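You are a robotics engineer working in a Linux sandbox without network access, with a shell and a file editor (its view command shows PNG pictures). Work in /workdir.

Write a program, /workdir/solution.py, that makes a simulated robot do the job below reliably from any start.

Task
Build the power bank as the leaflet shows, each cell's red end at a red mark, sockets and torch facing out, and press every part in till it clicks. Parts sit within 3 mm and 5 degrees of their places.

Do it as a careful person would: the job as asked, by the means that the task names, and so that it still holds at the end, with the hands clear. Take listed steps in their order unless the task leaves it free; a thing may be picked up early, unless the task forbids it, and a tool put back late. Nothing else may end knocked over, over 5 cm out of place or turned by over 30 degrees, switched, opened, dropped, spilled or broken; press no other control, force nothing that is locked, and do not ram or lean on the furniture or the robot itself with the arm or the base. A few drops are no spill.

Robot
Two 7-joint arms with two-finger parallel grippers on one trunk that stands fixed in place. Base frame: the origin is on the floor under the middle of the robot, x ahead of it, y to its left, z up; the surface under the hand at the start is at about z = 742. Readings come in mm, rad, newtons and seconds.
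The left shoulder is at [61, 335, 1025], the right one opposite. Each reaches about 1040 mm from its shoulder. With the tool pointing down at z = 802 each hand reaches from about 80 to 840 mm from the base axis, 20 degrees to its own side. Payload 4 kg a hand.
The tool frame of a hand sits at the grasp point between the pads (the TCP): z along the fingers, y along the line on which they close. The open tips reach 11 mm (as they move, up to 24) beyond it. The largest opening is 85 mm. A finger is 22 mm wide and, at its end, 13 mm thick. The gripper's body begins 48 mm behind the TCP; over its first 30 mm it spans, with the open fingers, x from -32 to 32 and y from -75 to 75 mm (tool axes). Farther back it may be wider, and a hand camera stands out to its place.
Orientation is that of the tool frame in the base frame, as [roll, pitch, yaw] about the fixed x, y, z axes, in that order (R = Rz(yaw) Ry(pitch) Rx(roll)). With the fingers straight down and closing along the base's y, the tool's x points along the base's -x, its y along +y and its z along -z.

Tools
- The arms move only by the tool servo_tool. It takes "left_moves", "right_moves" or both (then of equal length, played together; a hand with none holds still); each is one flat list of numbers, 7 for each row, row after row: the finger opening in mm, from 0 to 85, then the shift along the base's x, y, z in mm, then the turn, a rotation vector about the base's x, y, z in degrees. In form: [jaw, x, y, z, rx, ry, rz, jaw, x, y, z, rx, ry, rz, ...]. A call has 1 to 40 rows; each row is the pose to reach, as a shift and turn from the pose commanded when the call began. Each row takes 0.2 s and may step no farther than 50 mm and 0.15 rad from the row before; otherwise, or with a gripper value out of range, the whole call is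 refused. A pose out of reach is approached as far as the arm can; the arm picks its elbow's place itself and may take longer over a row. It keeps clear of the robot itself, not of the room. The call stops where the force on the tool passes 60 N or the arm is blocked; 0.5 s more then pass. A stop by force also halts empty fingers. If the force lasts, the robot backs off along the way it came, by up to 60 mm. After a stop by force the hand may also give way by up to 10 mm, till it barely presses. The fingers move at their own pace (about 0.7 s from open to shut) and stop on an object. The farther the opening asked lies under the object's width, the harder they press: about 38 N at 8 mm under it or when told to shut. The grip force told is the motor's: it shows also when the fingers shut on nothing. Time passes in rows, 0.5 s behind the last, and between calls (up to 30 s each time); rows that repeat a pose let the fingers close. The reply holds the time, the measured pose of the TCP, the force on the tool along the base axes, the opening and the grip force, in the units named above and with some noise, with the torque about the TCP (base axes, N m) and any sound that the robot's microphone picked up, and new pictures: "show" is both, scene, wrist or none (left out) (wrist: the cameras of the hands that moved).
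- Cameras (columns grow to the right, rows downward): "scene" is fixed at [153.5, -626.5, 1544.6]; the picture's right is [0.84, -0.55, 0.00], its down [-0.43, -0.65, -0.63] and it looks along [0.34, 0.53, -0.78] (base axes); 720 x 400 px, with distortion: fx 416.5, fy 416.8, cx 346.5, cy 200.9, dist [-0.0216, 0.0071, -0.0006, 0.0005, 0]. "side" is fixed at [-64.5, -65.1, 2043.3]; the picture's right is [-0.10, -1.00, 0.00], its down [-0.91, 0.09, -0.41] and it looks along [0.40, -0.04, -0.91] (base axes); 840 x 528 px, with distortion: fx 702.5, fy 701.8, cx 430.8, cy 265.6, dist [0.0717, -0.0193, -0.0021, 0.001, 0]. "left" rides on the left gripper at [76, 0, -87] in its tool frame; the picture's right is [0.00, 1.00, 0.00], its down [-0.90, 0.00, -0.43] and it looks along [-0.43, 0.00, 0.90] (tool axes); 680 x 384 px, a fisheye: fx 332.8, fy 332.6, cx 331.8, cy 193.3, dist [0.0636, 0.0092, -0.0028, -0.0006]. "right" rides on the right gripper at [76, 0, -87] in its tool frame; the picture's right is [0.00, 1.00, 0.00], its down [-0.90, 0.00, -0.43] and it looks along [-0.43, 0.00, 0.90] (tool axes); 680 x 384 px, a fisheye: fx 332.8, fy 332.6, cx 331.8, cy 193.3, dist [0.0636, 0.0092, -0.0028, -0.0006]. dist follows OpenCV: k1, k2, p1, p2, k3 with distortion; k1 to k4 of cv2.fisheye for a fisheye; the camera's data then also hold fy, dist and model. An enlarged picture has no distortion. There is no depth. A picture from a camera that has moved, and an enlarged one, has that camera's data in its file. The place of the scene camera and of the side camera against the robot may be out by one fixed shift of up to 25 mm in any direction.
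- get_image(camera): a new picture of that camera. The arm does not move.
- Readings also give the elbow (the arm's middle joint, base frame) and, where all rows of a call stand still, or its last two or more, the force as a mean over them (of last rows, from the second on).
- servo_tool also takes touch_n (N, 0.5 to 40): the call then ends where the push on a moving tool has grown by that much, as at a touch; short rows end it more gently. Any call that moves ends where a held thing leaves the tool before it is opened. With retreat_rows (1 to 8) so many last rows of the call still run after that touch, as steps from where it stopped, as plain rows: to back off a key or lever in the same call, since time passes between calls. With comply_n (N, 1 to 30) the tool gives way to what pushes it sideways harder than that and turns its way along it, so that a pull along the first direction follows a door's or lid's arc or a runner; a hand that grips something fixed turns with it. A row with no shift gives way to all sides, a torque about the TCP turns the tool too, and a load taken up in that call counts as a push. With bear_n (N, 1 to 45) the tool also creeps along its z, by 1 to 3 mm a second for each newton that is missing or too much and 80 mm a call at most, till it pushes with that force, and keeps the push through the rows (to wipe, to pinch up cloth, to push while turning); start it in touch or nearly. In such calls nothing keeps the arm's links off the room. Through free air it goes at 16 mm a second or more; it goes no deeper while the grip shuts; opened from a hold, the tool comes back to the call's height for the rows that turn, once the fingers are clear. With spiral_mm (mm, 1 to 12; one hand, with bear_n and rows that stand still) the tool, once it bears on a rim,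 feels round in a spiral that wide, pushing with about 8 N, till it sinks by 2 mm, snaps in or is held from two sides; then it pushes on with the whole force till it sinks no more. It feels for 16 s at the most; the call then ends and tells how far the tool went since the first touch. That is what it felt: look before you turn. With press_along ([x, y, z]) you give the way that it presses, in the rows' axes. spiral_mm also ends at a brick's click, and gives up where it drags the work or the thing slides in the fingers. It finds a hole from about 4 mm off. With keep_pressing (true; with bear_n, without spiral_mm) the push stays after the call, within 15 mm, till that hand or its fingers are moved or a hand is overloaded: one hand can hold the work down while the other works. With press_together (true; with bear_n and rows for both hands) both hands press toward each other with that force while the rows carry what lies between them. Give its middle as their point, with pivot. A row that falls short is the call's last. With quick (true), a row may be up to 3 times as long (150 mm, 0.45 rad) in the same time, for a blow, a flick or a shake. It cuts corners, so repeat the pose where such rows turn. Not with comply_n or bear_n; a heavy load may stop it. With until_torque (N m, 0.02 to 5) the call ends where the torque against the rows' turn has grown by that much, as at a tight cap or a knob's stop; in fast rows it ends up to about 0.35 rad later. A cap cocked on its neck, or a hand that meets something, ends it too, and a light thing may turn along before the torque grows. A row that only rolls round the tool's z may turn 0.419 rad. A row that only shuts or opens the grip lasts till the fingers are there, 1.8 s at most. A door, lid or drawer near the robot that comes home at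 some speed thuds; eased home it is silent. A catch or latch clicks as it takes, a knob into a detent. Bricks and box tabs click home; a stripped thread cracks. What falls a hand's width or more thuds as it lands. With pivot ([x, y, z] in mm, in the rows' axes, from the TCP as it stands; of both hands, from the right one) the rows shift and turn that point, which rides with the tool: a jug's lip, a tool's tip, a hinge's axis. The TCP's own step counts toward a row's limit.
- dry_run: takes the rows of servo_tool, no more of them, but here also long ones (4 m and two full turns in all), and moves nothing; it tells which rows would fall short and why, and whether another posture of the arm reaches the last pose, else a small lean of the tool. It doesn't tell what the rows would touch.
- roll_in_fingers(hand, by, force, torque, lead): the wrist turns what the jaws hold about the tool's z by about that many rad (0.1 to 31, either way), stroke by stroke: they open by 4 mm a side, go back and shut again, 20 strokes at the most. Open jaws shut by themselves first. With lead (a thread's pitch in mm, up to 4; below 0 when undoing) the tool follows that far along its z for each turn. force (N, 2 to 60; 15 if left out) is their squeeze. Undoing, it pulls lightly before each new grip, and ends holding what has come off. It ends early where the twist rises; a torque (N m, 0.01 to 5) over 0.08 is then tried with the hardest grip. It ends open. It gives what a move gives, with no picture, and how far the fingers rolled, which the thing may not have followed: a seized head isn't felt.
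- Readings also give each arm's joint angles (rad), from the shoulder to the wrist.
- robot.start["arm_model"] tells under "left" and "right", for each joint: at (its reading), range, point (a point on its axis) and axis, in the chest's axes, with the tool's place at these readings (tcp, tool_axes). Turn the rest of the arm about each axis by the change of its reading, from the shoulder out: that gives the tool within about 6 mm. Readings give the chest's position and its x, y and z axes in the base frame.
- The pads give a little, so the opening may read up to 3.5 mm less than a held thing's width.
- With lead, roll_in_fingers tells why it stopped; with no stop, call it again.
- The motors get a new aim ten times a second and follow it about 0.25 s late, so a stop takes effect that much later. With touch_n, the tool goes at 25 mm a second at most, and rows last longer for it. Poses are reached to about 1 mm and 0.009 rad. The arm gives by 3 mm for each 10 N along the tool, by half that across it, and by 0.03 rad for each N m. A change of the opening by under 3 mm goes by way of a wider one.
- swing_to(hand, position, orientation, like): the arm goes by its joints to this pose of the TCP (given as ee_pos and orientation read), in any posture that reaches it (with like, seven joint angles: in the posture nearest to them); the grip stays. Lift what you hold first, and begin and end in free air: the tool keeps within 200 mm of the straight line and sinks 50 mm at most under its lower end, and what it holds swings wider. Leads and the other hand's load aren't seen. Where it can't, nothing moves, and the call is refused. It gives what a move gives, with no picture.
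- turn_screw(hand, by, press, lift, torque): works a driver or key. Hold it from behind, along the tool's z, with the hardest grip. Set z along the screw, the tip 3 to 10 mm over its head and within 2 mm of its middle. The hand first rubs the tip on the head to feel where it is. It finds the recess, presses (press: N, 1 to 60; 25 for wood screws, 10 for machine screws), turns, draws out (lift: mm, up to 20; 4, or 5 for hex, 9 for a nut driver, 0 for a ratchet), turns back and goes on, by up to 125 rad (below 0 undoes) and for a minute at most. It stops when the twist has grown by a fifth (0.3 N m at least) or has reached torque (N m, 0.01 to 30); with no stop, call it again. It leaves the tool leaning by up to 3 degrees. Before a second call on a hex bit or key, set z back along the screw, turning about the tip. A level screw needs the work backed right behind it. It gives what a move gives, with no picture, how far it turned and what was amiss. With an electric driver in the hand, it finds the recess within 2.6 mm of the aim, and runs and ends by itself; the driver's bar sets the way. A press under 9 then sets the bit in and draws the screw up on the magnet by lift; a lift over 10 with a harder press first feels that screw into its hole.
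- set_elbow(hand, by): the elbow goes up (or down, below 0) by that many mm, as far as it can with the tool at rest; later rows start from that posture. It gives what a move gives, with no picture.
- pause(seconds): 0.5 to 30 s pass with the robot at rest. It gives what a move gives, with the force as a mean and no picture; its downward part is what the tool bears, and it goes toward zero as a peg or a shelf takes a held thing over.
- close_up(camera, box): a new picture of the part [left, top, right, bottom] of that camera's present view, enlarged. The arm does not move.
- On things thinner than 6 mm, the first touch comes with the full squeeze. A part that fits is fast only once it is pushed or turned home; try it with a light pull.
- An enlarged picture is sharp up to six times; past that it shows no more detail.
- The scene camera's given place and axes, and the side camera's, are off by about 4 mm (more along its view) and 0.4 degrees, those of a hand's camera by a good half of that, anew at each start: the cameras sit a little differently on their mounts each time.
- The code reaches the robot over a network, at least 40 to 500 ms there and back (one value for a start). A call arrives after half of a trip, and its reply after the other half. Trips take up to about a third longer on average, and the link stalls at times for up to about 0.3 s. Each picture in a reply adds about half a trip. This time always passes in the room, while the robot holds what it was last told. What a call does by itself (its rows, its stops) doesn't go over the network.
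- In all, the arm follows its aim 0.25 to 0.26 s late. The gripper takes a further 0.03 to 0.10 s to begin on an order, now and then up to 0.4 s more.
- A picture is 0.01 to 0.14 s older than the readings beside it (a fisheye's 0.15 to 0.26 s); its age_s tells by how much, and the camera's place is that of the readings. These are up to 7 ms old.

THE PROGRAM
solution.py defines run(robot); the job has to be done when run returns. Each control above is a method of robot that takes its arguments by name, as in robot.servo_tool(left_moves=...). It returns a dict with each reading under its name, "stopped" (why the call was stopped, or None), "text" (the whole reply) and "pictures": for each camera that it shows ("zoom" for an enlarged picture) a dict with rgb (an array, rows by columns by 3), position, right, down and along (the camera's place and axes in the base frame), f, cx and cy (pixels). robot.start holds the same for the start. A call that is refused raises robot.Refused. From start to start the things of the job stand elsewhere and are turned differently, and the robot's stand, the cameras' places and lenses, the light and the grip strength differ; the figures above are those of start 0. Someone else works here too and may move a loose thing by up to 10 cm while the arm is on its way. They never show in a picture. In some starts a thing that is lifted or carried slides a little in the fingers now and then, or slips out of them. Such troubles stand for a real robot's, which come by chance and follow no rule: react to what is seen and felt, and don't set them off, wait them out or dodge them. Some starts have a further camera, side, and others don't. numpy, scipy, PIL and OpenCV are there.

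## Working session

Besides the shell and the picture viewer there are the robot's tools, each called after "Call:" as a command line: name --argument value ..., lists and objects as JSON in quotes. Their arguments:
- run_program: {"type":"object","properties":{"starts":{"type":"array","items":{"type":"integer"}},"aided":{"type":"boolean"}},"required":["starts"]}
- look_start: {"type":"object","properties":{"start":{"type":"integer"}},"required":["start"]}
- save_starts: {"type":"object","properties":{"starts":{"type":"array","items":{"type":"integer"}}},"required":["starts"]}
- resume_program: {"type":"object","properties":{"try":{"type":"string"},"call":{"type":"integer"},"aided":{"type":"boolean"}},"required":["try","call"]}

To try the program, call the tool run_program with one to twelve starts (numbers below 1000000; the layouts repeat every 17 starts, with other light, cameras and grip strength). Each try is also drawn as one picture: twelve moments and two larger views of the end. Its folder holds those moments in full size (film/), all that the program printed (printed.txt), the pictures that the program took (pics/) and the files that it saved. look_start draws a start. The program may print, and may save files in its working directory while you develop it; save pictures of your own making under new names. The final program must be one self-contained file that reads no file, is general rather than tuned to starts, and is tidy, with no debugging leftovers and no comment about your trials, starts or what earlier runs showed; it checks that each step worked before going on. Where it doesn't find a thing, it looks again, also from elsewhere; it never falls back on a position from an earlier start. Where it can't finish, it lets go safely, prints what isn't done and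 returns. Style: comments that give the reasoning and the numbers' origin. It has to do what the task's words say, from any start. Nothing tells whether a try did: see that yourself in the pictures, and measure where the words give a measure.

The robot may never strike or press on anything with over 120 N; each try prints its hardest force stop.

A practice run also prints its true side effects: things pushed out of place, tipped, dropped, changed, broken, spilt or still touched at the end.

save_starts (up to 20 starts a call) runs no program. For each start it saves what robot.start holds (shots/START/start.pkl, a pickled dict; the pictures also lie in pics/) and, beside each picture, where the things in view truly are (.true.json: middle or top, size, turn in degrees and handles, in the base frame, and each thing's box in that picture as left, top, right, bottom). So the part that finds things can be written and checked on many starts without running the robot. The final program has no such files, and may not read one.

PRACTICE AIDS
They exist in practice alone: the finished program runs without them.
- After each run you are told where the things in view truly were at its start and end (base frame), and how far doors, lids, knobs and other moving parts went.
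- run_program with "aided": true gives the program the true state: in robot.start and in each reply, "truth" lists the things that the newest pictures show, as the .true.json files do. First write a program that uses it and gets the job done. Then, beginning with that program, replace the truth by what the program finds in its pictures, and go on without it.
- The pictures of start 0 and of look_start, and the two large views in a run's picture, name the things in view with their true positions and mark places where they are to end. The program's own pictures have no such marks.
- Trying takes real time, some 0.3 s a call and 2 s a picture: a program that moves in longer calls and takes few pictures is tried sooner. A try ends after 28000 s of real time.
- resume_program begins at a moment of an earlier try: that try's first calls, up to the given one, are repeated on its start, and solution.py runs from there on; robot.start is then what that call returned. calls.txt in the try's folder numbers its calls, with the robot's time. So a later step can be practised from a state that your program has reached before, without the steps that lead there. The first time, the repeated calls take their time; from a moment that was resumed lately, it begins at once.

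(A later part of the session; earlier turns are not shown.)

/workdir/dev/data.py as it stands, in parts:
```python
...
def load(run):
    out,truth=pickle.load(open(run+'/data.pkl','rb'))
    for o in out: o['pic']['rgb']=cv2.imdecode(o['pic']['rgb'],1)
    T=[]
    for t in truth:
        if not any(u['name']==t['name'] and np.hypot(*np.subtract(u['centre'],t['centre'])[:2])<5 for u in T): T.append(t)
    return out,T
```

```bash
cd /workdir && awk -F'[][ ]' '$2>=670 && $2<=705' runs/022_start189/trace.txt | cut -c1-190; python3 - <<'E'
import pickle,numpy as np
np.set_printoptions(precision=2,suppress=True,linewidth=200)
for run,a in (('022_start189',693),('022_start181',690)):
    log=pickle.load(open(f'runs/{run}/log.pkl','rb'))[0]
    for n,k,r in log[a-4:a+1]:
        print(n,{x:(np.array(y).reshape(-1,7)[[0,-1]] if 'moves' in x else y) for x,y in k.items()},[(x,r[x]) for x in r if 'ee_pos' in x or 'orient' in x or x=='stopped'])
E
```

```text
[672 1307]    fit stack m0.71 e0.84 [355.74 -58.92 740.59] y88.1 t0.0 d [-0.95  0.49 -1.11] [ 0.03 -0.01  0.36] pic [672]
[674 1309]    fit top shell m0.97 e0.99 [446.86 -91.77 778.26] y87.7 t0.4 d [-0.22 -0.08 -0.49] [-0.03  0.14  0.3 ] pic [674]
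[674 1309]   seated [355.29 -68.52 816.26] y87.8 t0.1 load [ 9.55  0.08 26.58] y-0.3 t0.1
[674 1309] place
[674 1309]    to [355.29 -68.52 838.26] y87.8 t0.1 risk [0.6 0.6 0.8 0.9 0.9 1.  1.  1.1 1.2 1.5]
[676 1316]    feel 5 free tool-goal [-0.19  0.52 -0.56] z 824.7 F [-0.2  0.4 -0.9]
[676 1316]    settle 0.7 n 0 [-0.19  0.52 -0.56] [ 0.38  0.05 -0.43]
[677 1318]    feel 3 free tool-goal [-0.29  0.62 -0.46] z 820.8 F [-0.3  0.6 -0.5]
[678 1319]    settle 0.5 n 1 [ 0.11 -0.38  0.14] [ 0.38 -0.01 -0.43]
[679 1323]    HEARD snap
[679 1323]    feel 9 touch tool-goal [ 0.21 -0.18  6.24] z 814.0 F [0.  0.  1.3]
[679 1323] let_go
[680 1324]    grip 58 58.4 F [ 0.2 -0.3  0.4]
[681 1326] secure
[685 1330]    fit stack m0.65 e0.66 [356.12 -57.99 740.64] y87.7 t0.0 d [ 0.94 -0.35 -1.06] [ 0.   -0.01 -0.4 ] pic [685]
[685 1330] ===== button (-30, 0, 64) try 0 fast 15 15
[685 1330] pick
[685 1330]   plan right [  0. 120.   0.   6.   0.   0.   0.   0.] [ 517.4  -424.88  741.81] y0.0 t0.0 ov 0.0 tool [ -0.  -0. 131.]
[688 1340]    fit button m0.99 e1.00 [ 517.84 -424.38  741.99] y0.0 t0.0 d [0.44 0.51 0.18] [ 0.05  0.03 -0.  ] pic [688]
[688 1340]   plan right [  0. 120.   0.   6.   0.   0.   0.   0.] [ 517.84 -424.38  741.99] y0.0 t0.0 ov 0.0 tool [  0.   0. 131.]
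[690 1345]    feel 5 free tool-goal [-0.07 -0.38  0.11] z 796.7 F [-0.1  0.7 -0.3]
[690 1345]    settle 1.2 n 0 [-0.07 -0.38  0.11] [0.26 0.25 0.07]
[693 1347]    fit button m0.66 e0.66 [ 518.5  -425.37  742.18] y0.0 t0.0 d [ 0.66 -0.99  0.19] [-0.   -0.01  0.  ] pic [693]
[693 1347]    fit button m0.69 e0.69 [ 517.2  -423.34  739.08] y0.2 t7.2 d [-0.64  1.03 -2.92] [ 6.02  3.84 -0.  ] pic [693]
[693 1347]    fit button m0.89 e0.90 [ 511.95 -417.28  730.82] y0.8 t28.7 d [  0.32   7.09 -12.06] [11.12  8.52 -0.12] pic [693]
[693 1347]    fit button m0.70 e0.76 [ 516.68 -419.06  733.54] y-0.2 t33.2 d [-6.19  5.32 -7.3 ] [  2.14 -15.12   0.17] pic [693]
[693 1347]    fit button m0.79 e0.80 [ 516.58 -421.21  740.52] y3.4 t23.2 d [-1.26  0.09 -1.99] [3.59 8.62 0.44] pic [693]
[693 1347]    fit button m0.67 e0.69 [ 514.3  -421.26  733.59] y-1.7 t32.6 d [-3.54  8.03 -6.64] [-14.43   3.79  -0.08] pic [693]
[693 1347]    fit button m0.83 e0.84 [ 516.59 -423.31  740.  ] y2.6 t14.2 d [ 1.31 -1.89  2.02] [ -2.8  -15.62  -0.02] pic [693, 688]
[693 1347] TROUBLE in settle servo_tool was refused: row 1 steps farther than a row can; nothing moved
[693 1347] recover
[699 1356]    fit stack m0.03 e1.00 [356.6  -62.27 741.64] y88.0 t0.0 d [-4.26 -0.65 -0.06] [-0.    0.    0.38] pic [699]
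[703 1360]    fit stack m0.01 e0.05 [ 721.54 -239.94  741.9 ] y-83.5 t0.0 d [-8.54 -0.96  0.2 ] [ 0.   -0.   -7.53] pic [703]
[703 1360]    fit stack m0.03 e0.12 [ 715.4  -239.88  744.42] y90.2 t0.0 d [10.09  6.9   2.72] [ -0.04   0.   -13.81] pic [703]
[703 1360]    fit stack m0.02 e0.09 [ 715.45 -227.79  744.3 ] y90.2 t0.0 d [-3.39  3.92  2.6 ] [ -0.04   0.   -13.77] pic [703]
[705 1362]   scan - [] + []
servo_tool {'right_moves': array([[ 26.5 ,  -0.  ,   0.  ,  -4.7 ,   0.  ,  -0.  ,  -0.  ],
       [ 26.5 ,  -0.02,   0.03, -47.  ,   0.  ,  -0.  ,  -0.  ]]), 'touch_n': 5} [('stopped', None), ('left_ee_pos', [460.1, 360.4, 979.4]), ('left_orientation', [3.135, 0.005, 1.569]), ('right_ee_pos', [517.8, -424.8, 796.7]), ('right_orientation', [3.14, 0.007, -1.046])]
pause {'seconds': 0.5} [('stopped', None), ('left_ee_pos', [460.1, 360.4, 979.4]), ('left_orientation', [3.135, 0.005, 1.569]), ('right_ee_pos', [517.9, -424.7, 797.1]), ('right_orientation', [3.14, 0.005, -1.045])]
pause {'seconds': 0.5} [('stopped', None), ('left_ee_pos', [460.1, 360.4, 979.4]), ('left_orientation', [3.135, 0.005, 1.569]), ('right_ee_pos', [517.8, -424.7, 797.0]), ('right_orientation', [3.14, 0.005, -1.045])]
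close_up {'camera': 'right', 'box': [288, 168, 388, 268]} [('stopped', None)]
servo_tool {'right_moves': array([[26.5 ,  0.01, -0.01, 12.5 , -0.  , -0.  , -0.  ],
       [26.5 ,  0.01, -0.02, 25.  ,  0.  ,  0.  , -0.  ]])} [('stopped', None), ('left_ee_pos', [460.1, 360.4, 979.4]), ('left_orientation', [3.135, 0.005, 1.569]), ('right_ee_pos', [518.2, -424.8, 822.0]), ('right_orientation', [-3.141, 0.005, -1.045])]
servo_tool {'right_moves': array([[ 28.  ,   0.18,  -0.09,  -4.7 ,   0.  ,   0.  ,  -0.  ],
       [ 28.  ,   1.78,  -0.92, -46.96,   0.  ,   0.  ,  -0.  ]]), 'touch_n': 5} [('stopped', None), ('left_ee_pos', [460.1, 359.5, 979.6]), ('left_orientation', [3.138, 0.0, 1.565]), ('right_ee_pos', [344.3, 51.5, 844.6]), ('right_orientation', [3.107, 0.0, 1.245])]
pause {'seconds': 0.5} [('stopped', None), ('left_ee_pos', [460.0, 359.6, 979.7]), ('left_orientation', [3.138, 0.0, 1.565]), ('right_ee_pos', [344.4, 51.5, 845.0]), ('right_orientation', [3.107, 0.0, 1.245])]
pause {'seconds': 0.5} [('stopped', None), ('left_ee_pos', [460.0, 359.6, 979.7]), ('left_orientation', [3.138, 0.0, 1.565]), ('right_ee_pos', [344.4, 51.5, 844.9]), ('right_orientation', [3.107, 0.0, 1.245])]
close_up {'camera': 'right', 'box': [282, 164, 382, 264]} [('stopped', None)]
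servo_tool {'right_moves': array([[28.  , -0.47,  0.25, 12.49,  0.  , -0.  , -0.  ],
       [28.  , -0.95,  0.49, 24.98, -0.  ,  0.  , -0.  ]])} [('stopped', None), ('left_ee_pos', [460.0, 359.6, 979.6]), ('left_orientation', [3.138, 0.0, 1.565]), ('right_ee_pos', [344.0, 51.8, 869.6]), ('right_orientation', [3.105, -0.002, 1.244])]
```

```bash
cd /workdir && awk -F'[][ ]' '$2>=716' runs/022_start181/trace.txt | grep -v "fit torch m0.[0-8]" | cut -c1-170; echo; awk -F'[][ ]' '$2>=540 && $2<=597' runs/022_start181/trace.txt | cut -c1-170
```

```text
[716 1465]   left 9.400000000000091
[716 1465] pick
[716 1465]   plan left [  2.2 270.   -4.5   6.    0.    0.    0.    0. ] [346.98  52.05 787.66] y160.9 t1.6 ov 1.3 tool [  1.  -1. 116.]
[721 1483]    fit torch m1.00 e1.00 [348.18  53.47 787.53] y160.8 t1.6 d [-0.67 -1.73 -0.18] [-0.03 -0.08 -0.17] pic [721]
[721 1483]   plan left [  2.2 270.   -4.5   6.    0.    0.    0.    0. ] [348.18  53.47 787.53] y160.8 t1.6 ov 1.4 tool [  1.  -1. 116.]
[723 1489]    feel 5 free tool-goal [-0.3  -1.08 -1.03] z 843.2 F [ 0.9 -0.1 -0.3]
[724 1490]    settle 1.2 n 1 [-0.6  -0.88 -0.13] [-0.09  0.32 -0.5 ]
[726 1491]    fit torch m0.96 e0.98 [348.43  53.18 787.32] y160.9 t1.6 d [-0.33  0.2  -0.21] [ 0.04 -0.04  0.09] pic [726]
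[726 1491]    fit torch m0.97 e0.97 [348.05  53.28 786.34] y161.0 t0.6 d [ 0.4   0.05 -0.98] [ 2.14 -0.59  0.11] pic [726, 721]
[727 1494]    settle 1 n 1 [-0.45 -0.13 -0.09] [ 0.22 -0.02 -0.25]
[728 1496]    feel 4 free tool-goal [ 0.12 -0.27  0.31] z 815.2 F [0.5 0.7 0.6]
[729 1498]    HEARD snap, snap
[729 1498]    grip 0 16.1 F [-1.7  0.2  1.4]
[730 1500]    HEARD pop
[730 1500] carry
[730 1500]    to [427.98  98.51 808.19] y-110.6 t0.0 risk [1.8 1.5 1.3 1.1 0.7 0.4 0.2 0.1 0.  0. ]
[734 1508]    fit stack m0.90 e0.95 [403.57  32.56 740.36] y159.2 t0.0 d [-0.39 -2.14 -1.34] [ 0.    0.   -0.21] pic [734]
[736 1510]   seated [348.41  56.08 819.92] y-111.0 t1.9 load [ 3.35  0.07 30.13] y89.9 t1.9
[736 1510] place
[736 1510]    to [348.41  56.08 841.92] y-111.0 t1.9 risk [0.  0.  0.1 0.3 0.5 0.9 1.2 1.3 1.5 1.8]
[739 1516]    fit stack m0.82 e0.86 [403.52  32.54 740.61] y159.4 t0.0 d [ 0.03  0.04 -1.09] [-0.03 -0.01  0.25] pic [739]
[741 1518]   seated [348.68  56.95 819.31] y-110.6 t0.7 load [ 3.93  0.08 29.56] y90.0 t0.7
[742 1521]    feel 5 free tool-goal [-0.08 -0.35 -0.31] z 828.0 F [0.4 0.2 0.2]
[742 1521]    settle 0.7 n 0 [-0.08 -0.35 -0.31] [ 0.27  0.18 -0.23]
[743 1523]    feel 2 free tool-goal [ 0.12 -0.15 -1.11] z 820.2 F [ 0.7 -0.8  0.4]
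[744 1524]    settle 0.35 n 1 [ 0.02 -0.25  0.09] [ 0.27  0.18 -0.23]
[744 1524] let_go
[745 1526]    grip 23 22.9 F [0.  0.2 0.7]
[746 1527] secure
[746 1527] press_home
[747 1530]    settle 1 n 0 [ 0.04 -0.04 -0.1 ] [ 0.03  0.09 -0.22]
[748 1535]    HEARD snap
[748 1535]    feel 4 touch tool-goal [ 0.04 -0.54  5.2 ] z 825.0 F [-0.3  0.8 -0.5]
[749 1536]   left -0.7999999999999545
[752 1540]    fit stack m0.87 e0.92 [403.29  32.49 740.83] y159.3 t0.0 d [ 0.21  0.13 -0.87] [-0.03 -0.01 -0.08] pic [752]
[752 1540] ===== display (18, 0, 53) try 0 fast 13 13
[752 1540] pick
[752 1540]   plan right [  0. 180.   0.   6.   0.   0.   0.   0.] [ 353.59 -428.21  740.68] y-67.3 t0.4 ov 0.0 tool [ -0.  -0. 130.]
[756 1556]    tidy 1 [ 22.  18.  42. 133. -21.  36. -31.] [ 11.  16.  28. 133. -14.  34. -39.] [ 187. -285. 1424.]
[758 1558]    fit display m0.89 e0.89 [ 353.4  -427.57  739.33] y-67.5 t0.4 d [-0.67  0.07 -1.34] [-0.   -0.02 -0.13] pic [758]
[758 1558]   plan right [  0. 180.   0.   6.   0.   0.   0.   0.] [ 353.4  -427.57  739.33] y-67.5 t0.4 ov 0.0 tool [ -0.  -0. 130.]
[759 1560]    go right [-1.71 -2.53 -1.24] [  2.  21.  27. 129. -17.  33. -29.] F [-0.6  0.1 -0.8]
[760 1563]    feel 5 free tool-goal [-0.44 -2.2  -1.44] z 792.9 F [ 0.4 -0.5 -0.8]
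[761 1564]    settle 1.2 n 1 [-0.34 -0.9  -0.14] [0.35 0.4  0.36]
[763 1566]    fit display m0.83 e0.84 [ 353.12 -427.21  738.99] y-67.3 t0.3 d [-0.44 -0.12 -0.34] [0.02 0.12 0.13] pic [763]
[763 1566]    fit display m0.88 e0.89 [ 353.33 -427.55  739.53] y-67.4 t0.4 d [0.28 0.06 0.33] [-0.04 -0.09 -0.1 ] pic [763, 758]
[763 1566]    settle 1 n 0 [-0.29 -0.9  -0.44] [0.32 0.38 0.34]
[764 1569]    feel 4 free tool-goal [-0.61 -1.47 -1.14] z 765.4 F [-0.7  0.2  0. ]
[765 1571]    grip 0 21.3 F [ 0.2 -0.2 -0.1]
[766 1573] carry
[766 1573]    to [414.08 -52.23 804.87] y159.3 t0.0 risk [1.6 1.5 1.  0.2 0.2 0.  0.  0.  0.  0. ]
[769 1590]    tidy 1 [ 14.  43. -37. 104.  37.  44.  89.] [ 30.  38. -12. 105.  12.  38. 110.] [ 337. -267. 1332.]
[771 1592]    fit stack m0.74 e0.79 [403.11  32.91 740.59] y159.5 t0.0 d [ 0.31 -0.33 -1.11] [-0.01  0.    0.18] pic [771]
[773 1594]    fit display m0.84 e0.85 [414.06 -53.25 777.06] y159.7 t0.5 d [ 0.79 -0.42 -1.08] [ 0.02 -0.69  0.18] pic [773]
[773 1594]   seated [385.65  38.97 821.94] y159.3 t0.7 load [-0.16  0.42 27.25] y-0.2 t0.7
[773 1594] place
[773 1594]    to [385.65  38.97 843.94] y159.3 t0.7 risk [0.  0.  0.2 0.4 0.6 0.9 1.  1.  1.  1. ]
[776 1601]    fit stack m0.87 e0.93 [403.64  32.61 740.63] y159.3 t0.0 d [-0.6   0.1  -1.07] [ 0.01  0.02 -0.19] pic [776]
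[778 1603]    fit display m0.92 e0.92 [386.25  37.53 815.73] y160.2 t0.6 d [-0.05  0.02 -0.23] [ 0.01 -0.16  0.01] pic [778]
[778 1603]   seated [386.08  38.79 822.17] y159.1 t0.9 load [-0.21  0.4  27.48] y-0.2 t0.9
[779 1605]    feel 5 free tool-goal [-0.38 -1.09 -0.57] z 830.6 F [-0.1 -1.   0.1]
[782 1610]    settle 0.7 n 3 [-0.18 -0.09 -0.37] [ 0.35 -0.38  0.39]
[783 1612]    feel 2 free tool-goal [-0.18 -0.29  0.03] z 824.2 F [ 0.1 -0.4 -0.6]
[783 1612]    settle 0.35 n 0 [-0.18 -0.29  0.03] [ 0.35 -0.38  0.39]
[783 1612] let_go
[784 1613]    grip 28 28.9 F [-0.1 -0.1  0. ]
[785 1615] secure
[785 1615] press_home
[786 1617]    settle 1 n 0 [-0.4   0.14  0.  ] [-0.09 -0.82  0.25]
[787 1622]    HEARD snap
[787 1622]    feel 4 touch tool-goal [-0.3  -0.36  5.  ] z 827.8 F [ 0.6 -0.6  0.7]
[788 1624]   left -1.0
[792 1628]    fit stack m0.91 e0.97 [403.58  32.57 740.92] y159.2 t0.0 d [ 0.04  0.06 -0.78] [ 0.01 -0.   -0.08] pic [792]
[792 1628] ===== top shell (0, 0, 48) try 0 fast 14 14
[792 1628] pick
[792 1628]   plan right [  0. 180.   0.   6.   0.   0.   0.   0.] [ 458.2  -283.2   741.35] y68.2 t0.3 ov 0.0 tool [ -0.  -0. 242.]
[795 1636]    fit top shell m0.97 e0.97 [ 458.13 -282.39  741.49] y68.1 t0.1 d [0.73 0.37 0.14] [ 0.21 -0.3  -0.04] pic [795]
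[795 1636]   plan right [  0. 180.   0.   6.   0.   0.   0.   0.] [ 458.13 -282.39  741.49] y68.1 t0.1 ov 0.0 tool [  0.  -0. 242.]
[797 1641]    feel 5 free tool-goal [ 0.21 -0.45 -0.27] z 795.0 F [ 0.3  0.6 -0.2]
[797 1641]    settle 1.2 n 0 [ 0.21 -0.45 -0.27] [ 0.37 -0.15 -0.13]
[800 1644]    fit top shell m0.98 e0.99 [ 458.35 -282.39  741.  ] y68.1 t0.3 d [ 0.08 -0.2  -0.49] [ 0.27 -0.11  0.  ] pic [800]
[800 1644]    fit top shell m0.97 e0.98 [ 458.36 -282.5   741.  ] y68.1 t0.4 d [-0.1  -0.05 -0.01] [-0.62  0.11 -0.04] pic [800, 795]
[800 1644]    settle 1 n 0 [ 0.29 -0.06  0.43] [ 0.49  0.17 -0.09]
[801 1647]    feel 4 free tool-goal [-0.53  0.36  0.03] z 766.8 F [-0.5  0.8  0.5]
[802 1649]    grip 0 51.3 F [-1.3 -0.9  4.4]
[803 1651] carry
[803 1651]    to [408.51 -67.32 805.  ] y159.2 t0.0 risk [0.7 0.5 0.3 0.2 0.2 0.2 0.2 0.2 0.3 0.5]
[807 1663]    fit stack m0.78 e0.83 [403.39  32.96 740.24] y159.5 t0.0 d [ 0.31 -0.3  -1.46] [-0.03 -0.    0.24] pic [807]
[809 1665]    fit top shell m0.98 e0.99 [400.2  -63.52 778.14] y159.3 t0.2 d [-0.11 -0.27 -0.21] [0.17 0.37 0.09] pic [809]
[809 1665]   seated [412.29  29.25 816.14] y159.4 t0.4 load [ 9.46  0.27 26.5 ] y-0.1 t0.4
[809 1665] place
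[809 1665]    to [412.29  29.25 838.14] y159.4 t0.4 risk [0.5 0.6 0.7 0.8 0.9 1.  1.  1.  1.  1. ]
[811 1672]    feel 5 free tool-goal [ 0.21 -0.35  0.06] z 825.2 F [ 0.8 -0.2 -0.1]
[811 1672]    settle 0.7 n 0 [ 0.21 -0.35  0.06] [0.25 0.25 0.4 ]
[812 1674]    feel 3 free tool-goal [ 0.01 -0.15  0.46] z 821.6 F [-0.7  0.2  0.1]
[812 1674]    settle 0.5 n 0 [ 0.01 -0.15  0.46] [0.25 0.25 0.4 ]
[813 1678]    HEARD snap
[813 1678]    feel 9 touch tool-goal [0.61 0.05 6.16] z 813.8 F [-0.1 -0.8 -0.2]
[813 1678] let_go
[814 1679]    grip 58 58.3 F [ 0.3 -0.4 -0.7]
[815 1681] secure
[819 1685]    fit stack m0.67 e0.68 [403.    33.18 740.71] y159.7 t0.0 d [ 0.44 -0.07 -0.99] [ 0.   -0.    0.22] pic [819]
[819 1685] ===== button (-30, 0, 64) try 0 fast 15 15
[819 1685] pick
[819 1685]   plan right [ 0. 60.  0.  6.  0.  0.  0.  0.] [ 335.85 -258.59  741.85] y-0.0 t0.0 ov 0.0 tool [ 0. -0. 45.]
[822 1702]    tidy 1 [  64.   27.   59.  127.  -34.   44. -102.] [  40.   20.   24.  126.  -14.   37. -126.] [ 152. -156. 1398.]
[824 1704]    fit button m0.99 e1.00 [ 335.73 -258.25  742.18] y-0.0 t0.0 d [-0.12  0.33  0.33] [-0.01 -0.   -0.  ] pic [824]
[824 1704]   plan right [ 0. 60.  0.  6.  0.  0.  0.  0.] [ 335.73 -258.25  742.18] y-0.0 t0.0 ov 0.0 tool [ 0. -0. 44.]
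[826 1709]    feel 5 free tool-goal [-1.21 -0.25  0.42] z 797.2 F [ 0.5  0.  -0.4]
[827 1710]    settle 1.2 n 1 [-0.51  0.05 -0.28] [0.04 0.09 0.19]
[829 1712]    fit button m0.99 e1.00 [ 334.84 -259.13  743.21] y-0.0 t0.0 d [-0.88 -0.88  1.03] [-0.03  0.02 -0.  ] pic [829]
[829 1712]    fit button m0.96 e0.97 [ 335.55 -258.24  741.9 ] y0.0 t0.1 d [ 0.7   0.88 -1.32] [-0.07 -0.04  0.  ] pic [829, 824]
[829 1712]    settle 1 n 0 [-0.21 -0.05  0.1 ] [0.15 0.12 0.19]
[830 1715]    feel 4 free tool-goal [-0.03  0.3  -0.4 ] z 768.1 F [ 0.5 -1.  -0.6]
[831 1717]    grip 0 14.8 F [ 0.5 -0.3 -0.5]
[832 1718] carry
[832 1718]    to [ 390.   -240.    805.11] y-60.2 t0.1 risk [1.6 1.1 0.9 0.6 0.5 0.3 0.2 0.1 0.1 0. ]
[833 1724]    to [414.39 -51.41 805.1 ] y159.7 t0.0 risk [0. 0. 0. 0. 0. 0. 0. 0. 0. 0.]
[836 1738]    tidy 1 [  5.  51. -54. 103.  51.  54.  77.] [ 33.  38.  -8. 104.   7.  39. 115.] [ 380. -310. 1295.]
[838 1739]    fit stack m0.80 e0.81 [403.48  33.38 739.46] y159.7 t0.0 d [-0.37 -0.36 -2.24] [-0.04 -0.01 -0.06] pic [838]
[840 1741]    fit button m0.37 e0.79 [412.78 -50.18 779.36] y159.3 t0.3 d [ 0.94 -0.14  0.76] [0.   0.39 0.  ] pic [840]
[840 1741]   seated [432.86  22.34 831.34] y159.7 t0.4 load [ 1.21  0.14 25.65] y-0.0 t0.4
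[840 1741] place
[840 1741]    to [432.86  22.34 853.34] y159.7 t0.4 risk [0.  0.  0.  0.1 0.3 0.7 1.  1.  1.  1. ]
[844 1749]    fit stack m0.62 e0.63 [403.34  33.08 740.56] y159.7 t0.0 d [ 0.03  0.33 -1.14] [0.   0.   0.08] pic [844]
[846 1751]    fit button m0.24 e0.44 [431.05  23.7  827.62] y159.8 t0.2 d [ 0.17 -0.24  0.15] [0.   0.04 0.  ] pic [846]
[846 1751]    fit button m0.14 e0.44 [434.53  22.22 826.97] y159.8 t0.2 d [ 1.39 -0.05 -0.46] [0.   0.22 0.  ] pic [846]
[846 1751]    fit button m0.24 e0.46 [430.47  23.97 828.56] y159.8 t0.6 d [-4.19 -0.3   1.06] [ 0.01 -0.47  0.  ] pic [846]
[846 1751]    fit button m0.23 e0.42 [433.02  22.94 823.93] y159.8 t0.4 d [-1.97 -0.2   0.46] [ 0.   -0.26 -0.  ] pic [846]
[846 1751]    fit button m0.14 e0.37 [434.44  22.21 828.2 ] y159.8 t11.7 d [-2.46 -0.02  0.38] [ 0.   -0.14 -0.  ] pic [846]
[846 1751]    fit button m0.12 e0.46 [432.65  23.12 828.35] y159.8 t12.9 d [-2.51 -0.25  1.05] [ 0.01 -0.73 -0.  ] pic [846]
[846 1751]   seated [432.82  21.79 831.19] y159.7 t0.4 load [ 1.38  0.38 25.5 ] y-0.0 t0.4
[847 1754]    feel 5 free tool-goal [-0.52  0.11  0.31] z 840.5 F [ 0.4 -1.3  0. ]
[847 1754]    settle 0.7 n 0 [-0.52  0.11  0.31] [0.11 0.05 0.06]
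[848 1756]    feel 2 free tool-goal [-0.12  0.31 -0.69] z 832.5 F [-0.9 -0.6  0.3]
[851 1760]    settle 0.35 n 3 [-0.02  0.01 -0.49] [0.26 0.12 0.06]
[851 1760] let_go
[852 1761]    grip 22 21.9 F [-0.1 -0.2 -0.3]
[853 1763] secure
[853 1763] press_home
[854 1765]    settle 1 n 0 [ 0.22 -0.29  0.  ] [0.23 0.04 0.06]
[855 1772]    HEARD snap
[855 1772]    feel 11 touch tool-goal [0.62 0.31 9.3 ] z 837.6 F [-1.  -0.5  0.8]
[856 1773]   left -0.1999999999999318
[859 1776]    fit stack m0.71 e0.72 [403.33  33.05 740.79] y159.8 t0.0 d [-0.    0.04 -0.91] [ 0.   -0.01  0.1 ] pic [859]
[861 1790] real 1367 cpu 71

[540 1084]    tidy 1 [  72.   50.   42.   87.  -43.   54. -127.] [  52.   45.    7.   86.  -10.   45. -152.] [ 168.  -24. 1288.]
[543 1086]    fit stack m0.90 e0.95 [399.22  26.35 740.4 ] y158.8 t0.0 d [-0.31 -0.17 -1.3 ] [ 0.   -0.01 -0.03] pic [543]
[545 1088]    fit socket block m0.94 e0.98 [423.46  98.47 776.59] y158.9 t0.3 d [ 0.32 -0.78 -2.48] [ 0.17  0.   -0.07] pic [545]
[545 1088]   seated [453.3    1.73 821.71] y-111.2 t5.2 load [-0.46  0.32 32.18] y90.1 t5.2
[545 1088] place
[545 1088]    to [453.3    1.73 843.71] y-111.2 t5.2 risk [0.  0.  0.1 0.3 0.7 0.9 1.  1.  1.  1. ]
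[549 1097]    fit stack m0.83 e0.86 [399.47  25.89 740.79] y159.1 t0.0 d [-0.39  0.34 -0.91] [-0.03  0.    0.29] pic [549]
[551 1099]    fit socket block m0.91 e0.98 [454.53   5.35 810.7 ] y158.9 t0.4 d [ 0.01 -0.54 -0.8 ] [ 0.2  -0.01  0.06] pic [551]
[551 1099]   seated [453.44   0.93 822.49] y-110.9 t5.4 load [-0.93  0.33 33.02] y90.0 t5.4
[552 1101]    feel 5 free tool-goal [-0.44 -0.43 -0.29] z 831.2 F [-0.4 -0.4 -0.3]
[552 1101]    settle 0.7 n 0 [-0.44 -0.43 -0.29] [0.44 0.3  0.34]
[553 1103]    feel 2 free tool-goal [-0.34 -0.23  0.81] z 825.3 F [0.8 0.7 0.1]
[560 1113]    settle 0.35 n 7 [-0.24 -0.13  0.31] [0.4  0.19 0.5 ]
[560 1113] let_go
[561 1114]    grip 25 24.8 F [-0.3  0.4  0.7]
[562 1116] secure
[562 1116] press_home
[563 1119]    settle 1 n 0 [-0.37 -0.7   0.1 ] [0.49 0.16 0.36]
[564 1124]    HEARD snap
[564 1124]    feel 4 touch tool-goal [ 0.33 -0.6   5.  ] z 823.8 F [0.1 0.8 0.3]
[565 1126]   left -1.0
[569 1130]    fit stack m0.87 e0.91 [399.46  26.09 740.75] y159.0 t0.0 d [ 0.08 -0.19 -0.95] [-0.04  0.01 -0.02] pic [569]
[569 1130] ===== torch (60, 0, 48) try 0 fast 12 12
[569 1130] pick
[569 1130]   plan right [ 0. 90.  0.  6.  0.  0.  0.  0.] [ 376.33 -287.18  741.36] y86.6 t0.2 ov 0.0 tool [ -0.   0. 168.]
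[572 1138]    fit torch m0.74 e0.76 [ 376.3  -287.07  741.32] y86.4 t0.2 d [ 0.11  0.04 -0.04] [ 0.07 -0.02 -0.18] pic [572]
[572 1138]    fit torch m0.89 e0.91 [ 376.11 -286.59  741.61] y86.5 t2.9 d [0.58 0.25 0.24] [ 1.86 -2.26 -0.12] pic [572]
[572 1138]    fit torch m0.98 e1.00 [ 375.59 -287.53  741.13] y86.8 t4.8 d [3.4  0.72 0.14] [  3.79 -15.3    0.63] pic [572]
[572 1138]    fit torch m0.97 e1.00 [ 377.28 -284.62  743.01] y86.3 t12.3 d [-0.69 -0.79  1.45] [-2.62  5.86 -0.17] pic [572]
[572 1138]    fit torch m0.97 e1.00 [ 374.29 -286.85  741.55] y86.5 t11.1 d [ 0.2  -1.7  -0.05] [-7.09 -0.44 -0.06] pic [572]
[572 1138]    fit torch m0.98 e1.00 [ 375.57 -287.53  740.93] y86.7 t4.7 d [-0.39  4.5   0.57] [21.67  2.62  0.41] pic [572]
[572 1138]   plan right [ 0. 90.  0.  6.  0.  0.  0.  0.] [ 375.59 -287.53  741.13] y86.8 t4.8 ov 0.0 tool [ -3.   4. 166.]
[574 1144]    feel 5 free tool-goal [ 0.14  0.52 -0.03] z 797.5 F [-0.5  0.  -0.2]
[574 1144]    settle 1.2 n 0 [ 0.14  0.52 -0.03] [ 0.03 -0.36 -0.06]
[577 1147]    fit torch m0.75 e0.76 [ 375.28 -287.66  740.7 ] y86.5 t4.8 d [-0.13  0.27 -0.46] [-0.02 -0.1  -0.25] pic [577]
[577 1147]    fit torch m0.91 e0.93 [ 373.48 -287.34  737.84] y85.6 t7.5 d [ 0.23  1.89 -3.42] [ 3.6  -2.58 -0.94] pic [577]
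[577 1147]    fit torch m0.82 e0.84 [ 373.24 -287.62  737.64] y86.1 t8.5 d [ 4.78  2.1  -3.01] [  4.4  -19.13   0.18] pic [577]
[577 1147]    fit torch m0.89 e0.91 [ 373.43 -287.05  737.86] y85.0 t8.5 d [-4.23  1.95 -2.71] [ 4.21 13.86 -1.98] pic [577]
[577 1147]    fit torch m0.80 e0.84 [ 373.5  -286.69  739.19] y84.5 t17.1 d [ 0.81 -2.45 -2.15] [-4.98 -5.44 -0.45] pic [577]
[577 1147]    fit torch m0.87 e0.88 [ 377.1  -287.38  741.45] y87.1 t8.7 d [0.22 2.13 0.71] [ 5.39 -1.66 -0.02] pic [577]
[577 1147]    fit torch m0.82 e0.84 [ 375.71 -287.25  741.47] y86.4 t3.8 d [ 0.17 -1.08  2.43] [-3.88  0.8   0.74] pic [577, 572]
[578 1149]    settle 1 n 1 [-0.09 -0.44 -0.15] [-0.17 -0.33 -0.31]
[579 1152]    feel 4 free tool-goal [-0.47 -0.25  0.79] z 770.8 F [ 0.5  0.1 -0.1]
[580 1153]    grip 0 16.0 F [ 0.4  0.8 -0.1]
[581 1155] carry
[581 1155]    to [ 410.   -120.    807.28] y44.1 t1.3 risk [0.1 0.1 0.  0.  0.  0.  0.  0.  0.  0. ]
[583 1164]    tidy 1 [ 13.  37. -25. 110.  23.  39.  -8.] [ 18.  35. -17. 111.  16.  37.  -1.] [ 304. -282. 1363.]
[583 1164]    to [373.56 -41.53 806.95] y69.0 t0.0 risk [0.  0.  0.  0.  0.  0.  0.  0.1 0.1 0.2]
[585 1170]    tidy 1 [ 27.  37. -23. 108.  22.  39.   6.] [ 33.  36. -14. 109.  13.  37.  14.] [ 290. -221. 1363.]
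[587 1172]    fit stack m0.88 e0.95 [399.48  26.87 740.39] y158.8 t0.0 d [ 0.26 -0.73 -1.31] [-0.   -0.   -0.29] pic [587]
[589 1174]    fit torch m0.61 e0.74 [373.02 -42.2  776.22] y158.9 t4.0 d [-0.46  1.48 -2.52] [-3.78 -0.03  0.07] pic [589]
[589 1174]   seated [344.23  51.66 820.34] y68.7 t3.8 load [-1.06  0.46 30.78] y-90.1 t3.8
[589 1174] place
[589 1174]    to [344.23  51.66 842.34] y68.7 t3.8 risk [0.2 0.2 0.4 0.6 1.  1.5 1.6 1.8 1.9 1.9]
[592 1181]    fit stack m0.78 e0.86 [399.69  26.73 740.62] y159.1 t0.0 d [-0.24  0.05 -1.08] [ 0.02 -0.01  0.39] pic [592]
[594 1183]    fit torch m0.55 e0.70 [343.41  48.71 811.38] y158.4 t0.8 d [-0.03  0.31 -0.47] [-0.53  0.   -0.03] pic [594]
[594 1183]   seated [344.45  51.71 820.77] y69.1 t4.3 load [-1.33  0.49 31.26] y-90.0 t4.3
[595 1185]    feel 5 free tool-goal [ 0.85 -0.11 -0.07] z 829.7 F [ 0.6 -0.5 -0.4]
[596 1186]    settle 0.7 n 1 [-0.45  0.19 -0.17] [ 0.36  0.12 -0.19]
[597 1188]    feel 2 free tool-goal [-0.65 -0.31 -0.17] z 822.6 F [-0.5  0.4  0.2]
```

```bash
cd /workdir && ls runs/022_start181 runs/022_start181/film | head -40; python3 dev/show.py 022_start181 594 636 641 650 658 721
```

```text
runs/022_start181:
calls.txt
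film
film.png
log.pkl
pics
printed.txt
solution.py
trace.txt

runs/022_start181/film:
00_0s.png
01_61s.png
02_104s.png
03_177s.png
04_284s.png
05_393s.png
06_619s.png
07_809s.png
08_1012s.png
09_1249s.png
10_1460s.png
11_1791s.png
```

View /workdir/tmp/a.png

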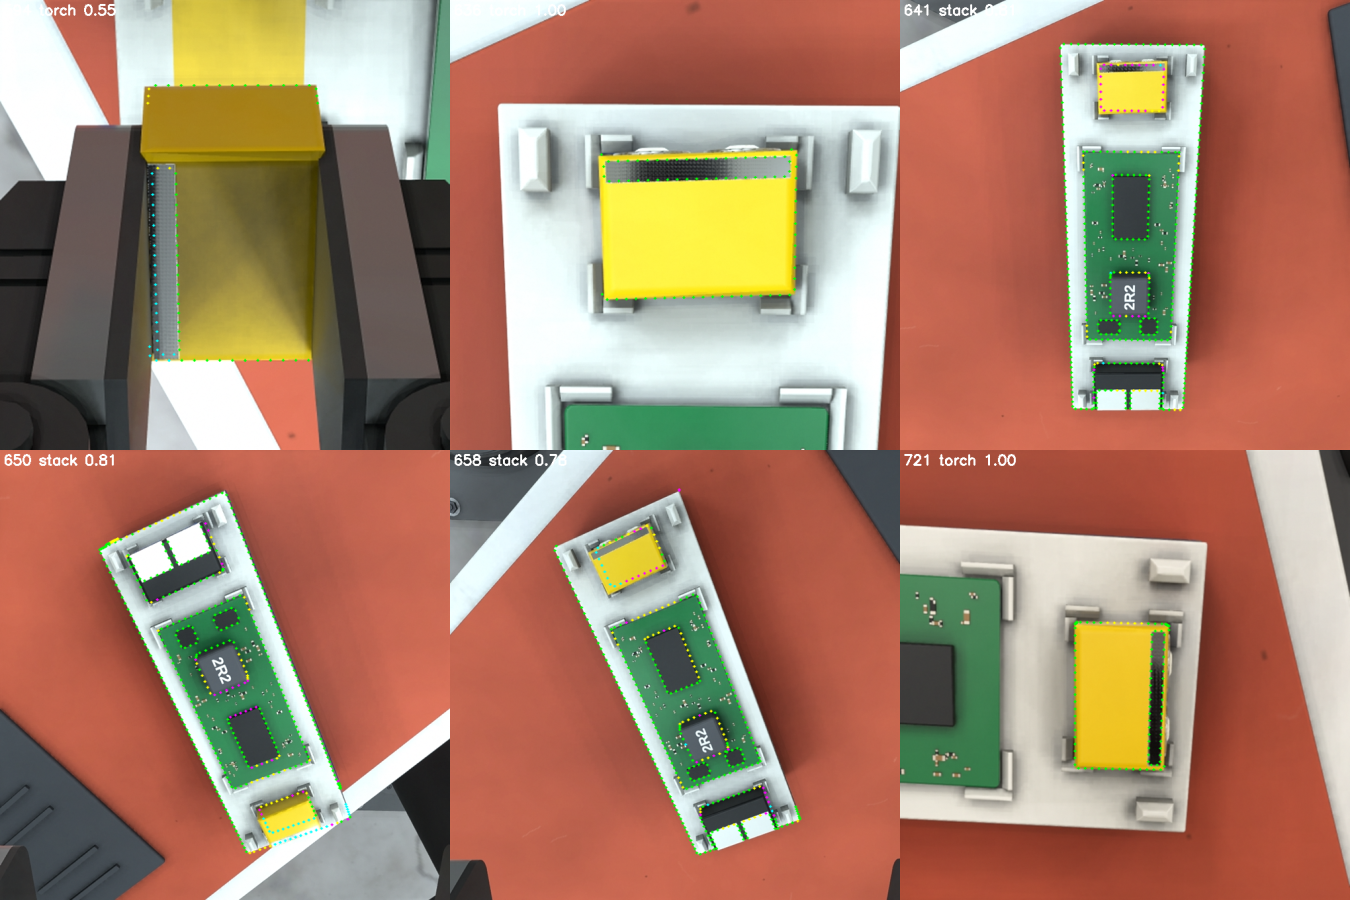

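```bash
cd /workdir && grep -l "pop" runs/*/trace.txt; for f in $(grep -l "HEARD.*pop" runs/*/trace.txt); do echo == $f; grep -B4 -A3 "HEARD.*pop" $f | cut -c1-150 | head -40; done | head -120; sed -n '612,620p;727,731p' runs/022_start181/calls.txt | cut -c1-400
```

```text
runs/017_start121/trace.txt
runs/022_start181/trace.txt
runs/022_start185/trace.txt
== runs/017_start121/trace.txt
[479 876] ===== socket block (-59, 0, 48) due 0
[479 876] pick
[479 876]   plan 39.8 right [(90, 4), ('right', 0)]  open 24 [404.41 -76.53 740.65] y17.4 t0.4 tool [-0.13  0.34 71.1 ]
[482 880]    fit socket block m1.00 [402.8  -75.4  740.52] y17.3 t0.3 d [-1.19  1.56 -0.13] [-0.02 -0.09 -0.13] pic [481]
[483 882]    HEARD pop
[483 882] TROUBLE in go the right arm did not reach its goal
[483 882] recover
[484 884]    HEARD snap
[489 889] pick
[489 889]   plan 45.0 right [(90, 0), ('right', 180)]  open 24 [402.8  -75.4  740.52] y17.3 t0.3 tool [ -0.13   0.24 250.18]
[492 900]    tidy 2 [ 15.  34. -31. 104.  22.  49.  50.] [ 25.  31. -17. 105.  12.  46.  60.] [ 286. -279. 1378.]
[494 902]    fit socket block m0.89 [404.96 -74.75 740.49] y17.1 t0.3 d [ 2.25 -0.02 -0.02] [ 0.06  0.   -0.15] pic [493]
[495 904]    HEARD pop
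[495 904] TROUBLE in go the right arm did not reach its goal
[495 904] recover
[496 905]    HEARD pop
[499 909] pick
[499 909]   plan 44.7 left [(90, 4), ('left', 0)]  open 24 [404.96 -74.75 740.49] y17.1 t0.3 tool [ -0.07   0.26 157.07]
[504 928]    fit socket block m1.00 [402.91 -75.42 740.4 ] y17.3 t0.2 d [-2.16 -0.04 -0.1 ] [ 0.02 -0.11  0.15] pic [503]
--
[521 958] recover
[527 964] pick
[527 964]   plan 57.8 right [(90, 0), ('right', 0)]  open 24 [403.21 -75.05 740.54] y17.1 t0.2 tool [ 0.07  0.18 70.14]
[531 979]    fit socket block m1.00 [403.02 -75.29 740.37] y17.2 t0.2 d [-0.25 -0.17 -0.17] [ 0.04 -0.05  0.02] pic [530]
[532 981]    HEARD pop
[532 981] TROUBLE in go the right arm did not reach its goal
[532 981] recover
[533 982]    HEARD snap
[536 986] pick
[536 986]   plan 58.9 right [(90, 4), ('right', 180)]  open 24 [403.02 -75.29 740.37] y17.2 t0.2 tool [  0.13   0.14 250.68]
[539 996]    fit socket block m0.80 [404.69 -74.85 740.51] y17.1 t0.3 d [ 1.72 -0.07  0.14] [ 0.07  0.02 -0.07] pic [538]
[540 998]    HEARD pop
[540 998] TROUBLE in go the right arm did not reach its goal
[540 998] recover
[541 999]    HEARD snap
[544 1003] pick
[544 1003]   plan 62.4 left [(0, 0), ('left', 180)] interim open 42 [404.69 -74.85 740.51] y17.1 t0.3 tool [  0.19   0.18 247.04]
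[549 1020]    fit socket block m1.00 [404.51 -75.87 740.59] y17.0 t0.3 d [-0.48 -0.92  0.09] [ 0.03  0.1  -0.11] pic [548]
[550 1022]    HEARD pop
[550 1022]    go left [ 2.51 -1.64  8.4 ] [ 48.  46.  -2.  85.   2.  51. -67.] F [-0.6  1.8 19.2]
== runs/022_start181/trace.txt
[612 1211]    settle 1 n 0 [-0.02  0.4  -0.2 ] [ 0.3  -0.02 -0.21]
[613 1216]    feel 4 touch tool-goal [0.68 0.2  5.8 ] z 825.6 F [ 0.3 -0.2  1.4]
[614 1218]    HEARD snap
[614 1218]    feel 7 touch tool-goal [-0.02  0.1   6.3 ] z 824.6 F [-0.7 -1.5  0.5]
[615 1220]    HEARD pop
[615 1220]   left -1.1999999999999318
[615 1220] press_home
[616 1223]    settle 1 n 0 [-0.32  0.48 -0.4 ] [-0.07  0.13  0.19]
[617 1228]    feel 4 touch tool-goal [0.08 0.18 4.7 ] z 823.5 F [ 0.2 -0.6  0.3]
[618 1231]    feel 7 touch tool-goal [0.18 0.28 6.2 ] z 823.5 F [-0.6 -1.2  0.1]
[619 1233]    HEARD pop
[619 1233]    feel 11 touch tool-goal [0.48 0.48 8.1 ] z 823.4 F [0.1 0.1 1.1]
[620 1235]   left -1.3999999999999773
[620 1235] press_home
--
[727 1494]    settle 1 n 1 [-0.45 -0.13 -0.09] [ 0.22 -0.02 -0.25]
[728 1496]    feel 4 free tool-goal [ 0.12 -0.27  0.31] z 815.2 F [0.5 0.7 0.6]
[729 1498]    HEARD snap, snap
[729 1498]    grip 0 16.1 F [-1.7  0.2  1.4]
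[730 1500]    HEARD pop
[730 1500] carry
[730 1500]    to [427.98  98.51 808.19] y-110.6 t0.0 risk [1.8 1.5 1.3 1.1 0.7 0.4 0.2 0.1 0.  0. ]
[734 1508]    fit stack m0.90 e0.95 [403.57  32.56 740.36] y159.2 t0.0 d [-0.39 -2.14 -1.34] [ 0.    0.   -0.21] pic [734]
== runs/022_start185/trace.txt
[571 971] secure
[571 971] press_home
[572 973]    settle 1 n 0 [-0.38  0.39  0.1 ] [ 0.09 -0.11 -0.03]
[573 978]    feel 4 touch tool-goal [-0.58  0.39  6.  ] z 824.8 F [-0.1 -0.3 -0.3]
[574 981]    HEARD pop
[574 981]    feel 7 touch tool-goal [-0.58  0.19  6.3 ] z 823.6 F [ 0.5  0.1 -0.2]
[575 983]    HEARD snap, snap
[575 983]    feel 11 touch tool-goal [-0.08 -0.81  8.2 ] z 823.5 F [0.6 0.4 1.2]
612 1210.7 s servo_tool
613 1215.9 s servo_tool
614 1218.1 s servo_tool
615 1219.7 s servo_tool
616 1223.0 s servo_tool
617 1228.5 s servo_tool
618 1230.6 s servo_tool
619 1233.2 s servo_tool
620 1234.8 s servo_tool
727 1493.5 s servo_tool
728 1496.3 s servo_tool
729 1497.9 s servo_tool
730 1499.7 s servo_tool
731 1505.2 s servo_tool
```

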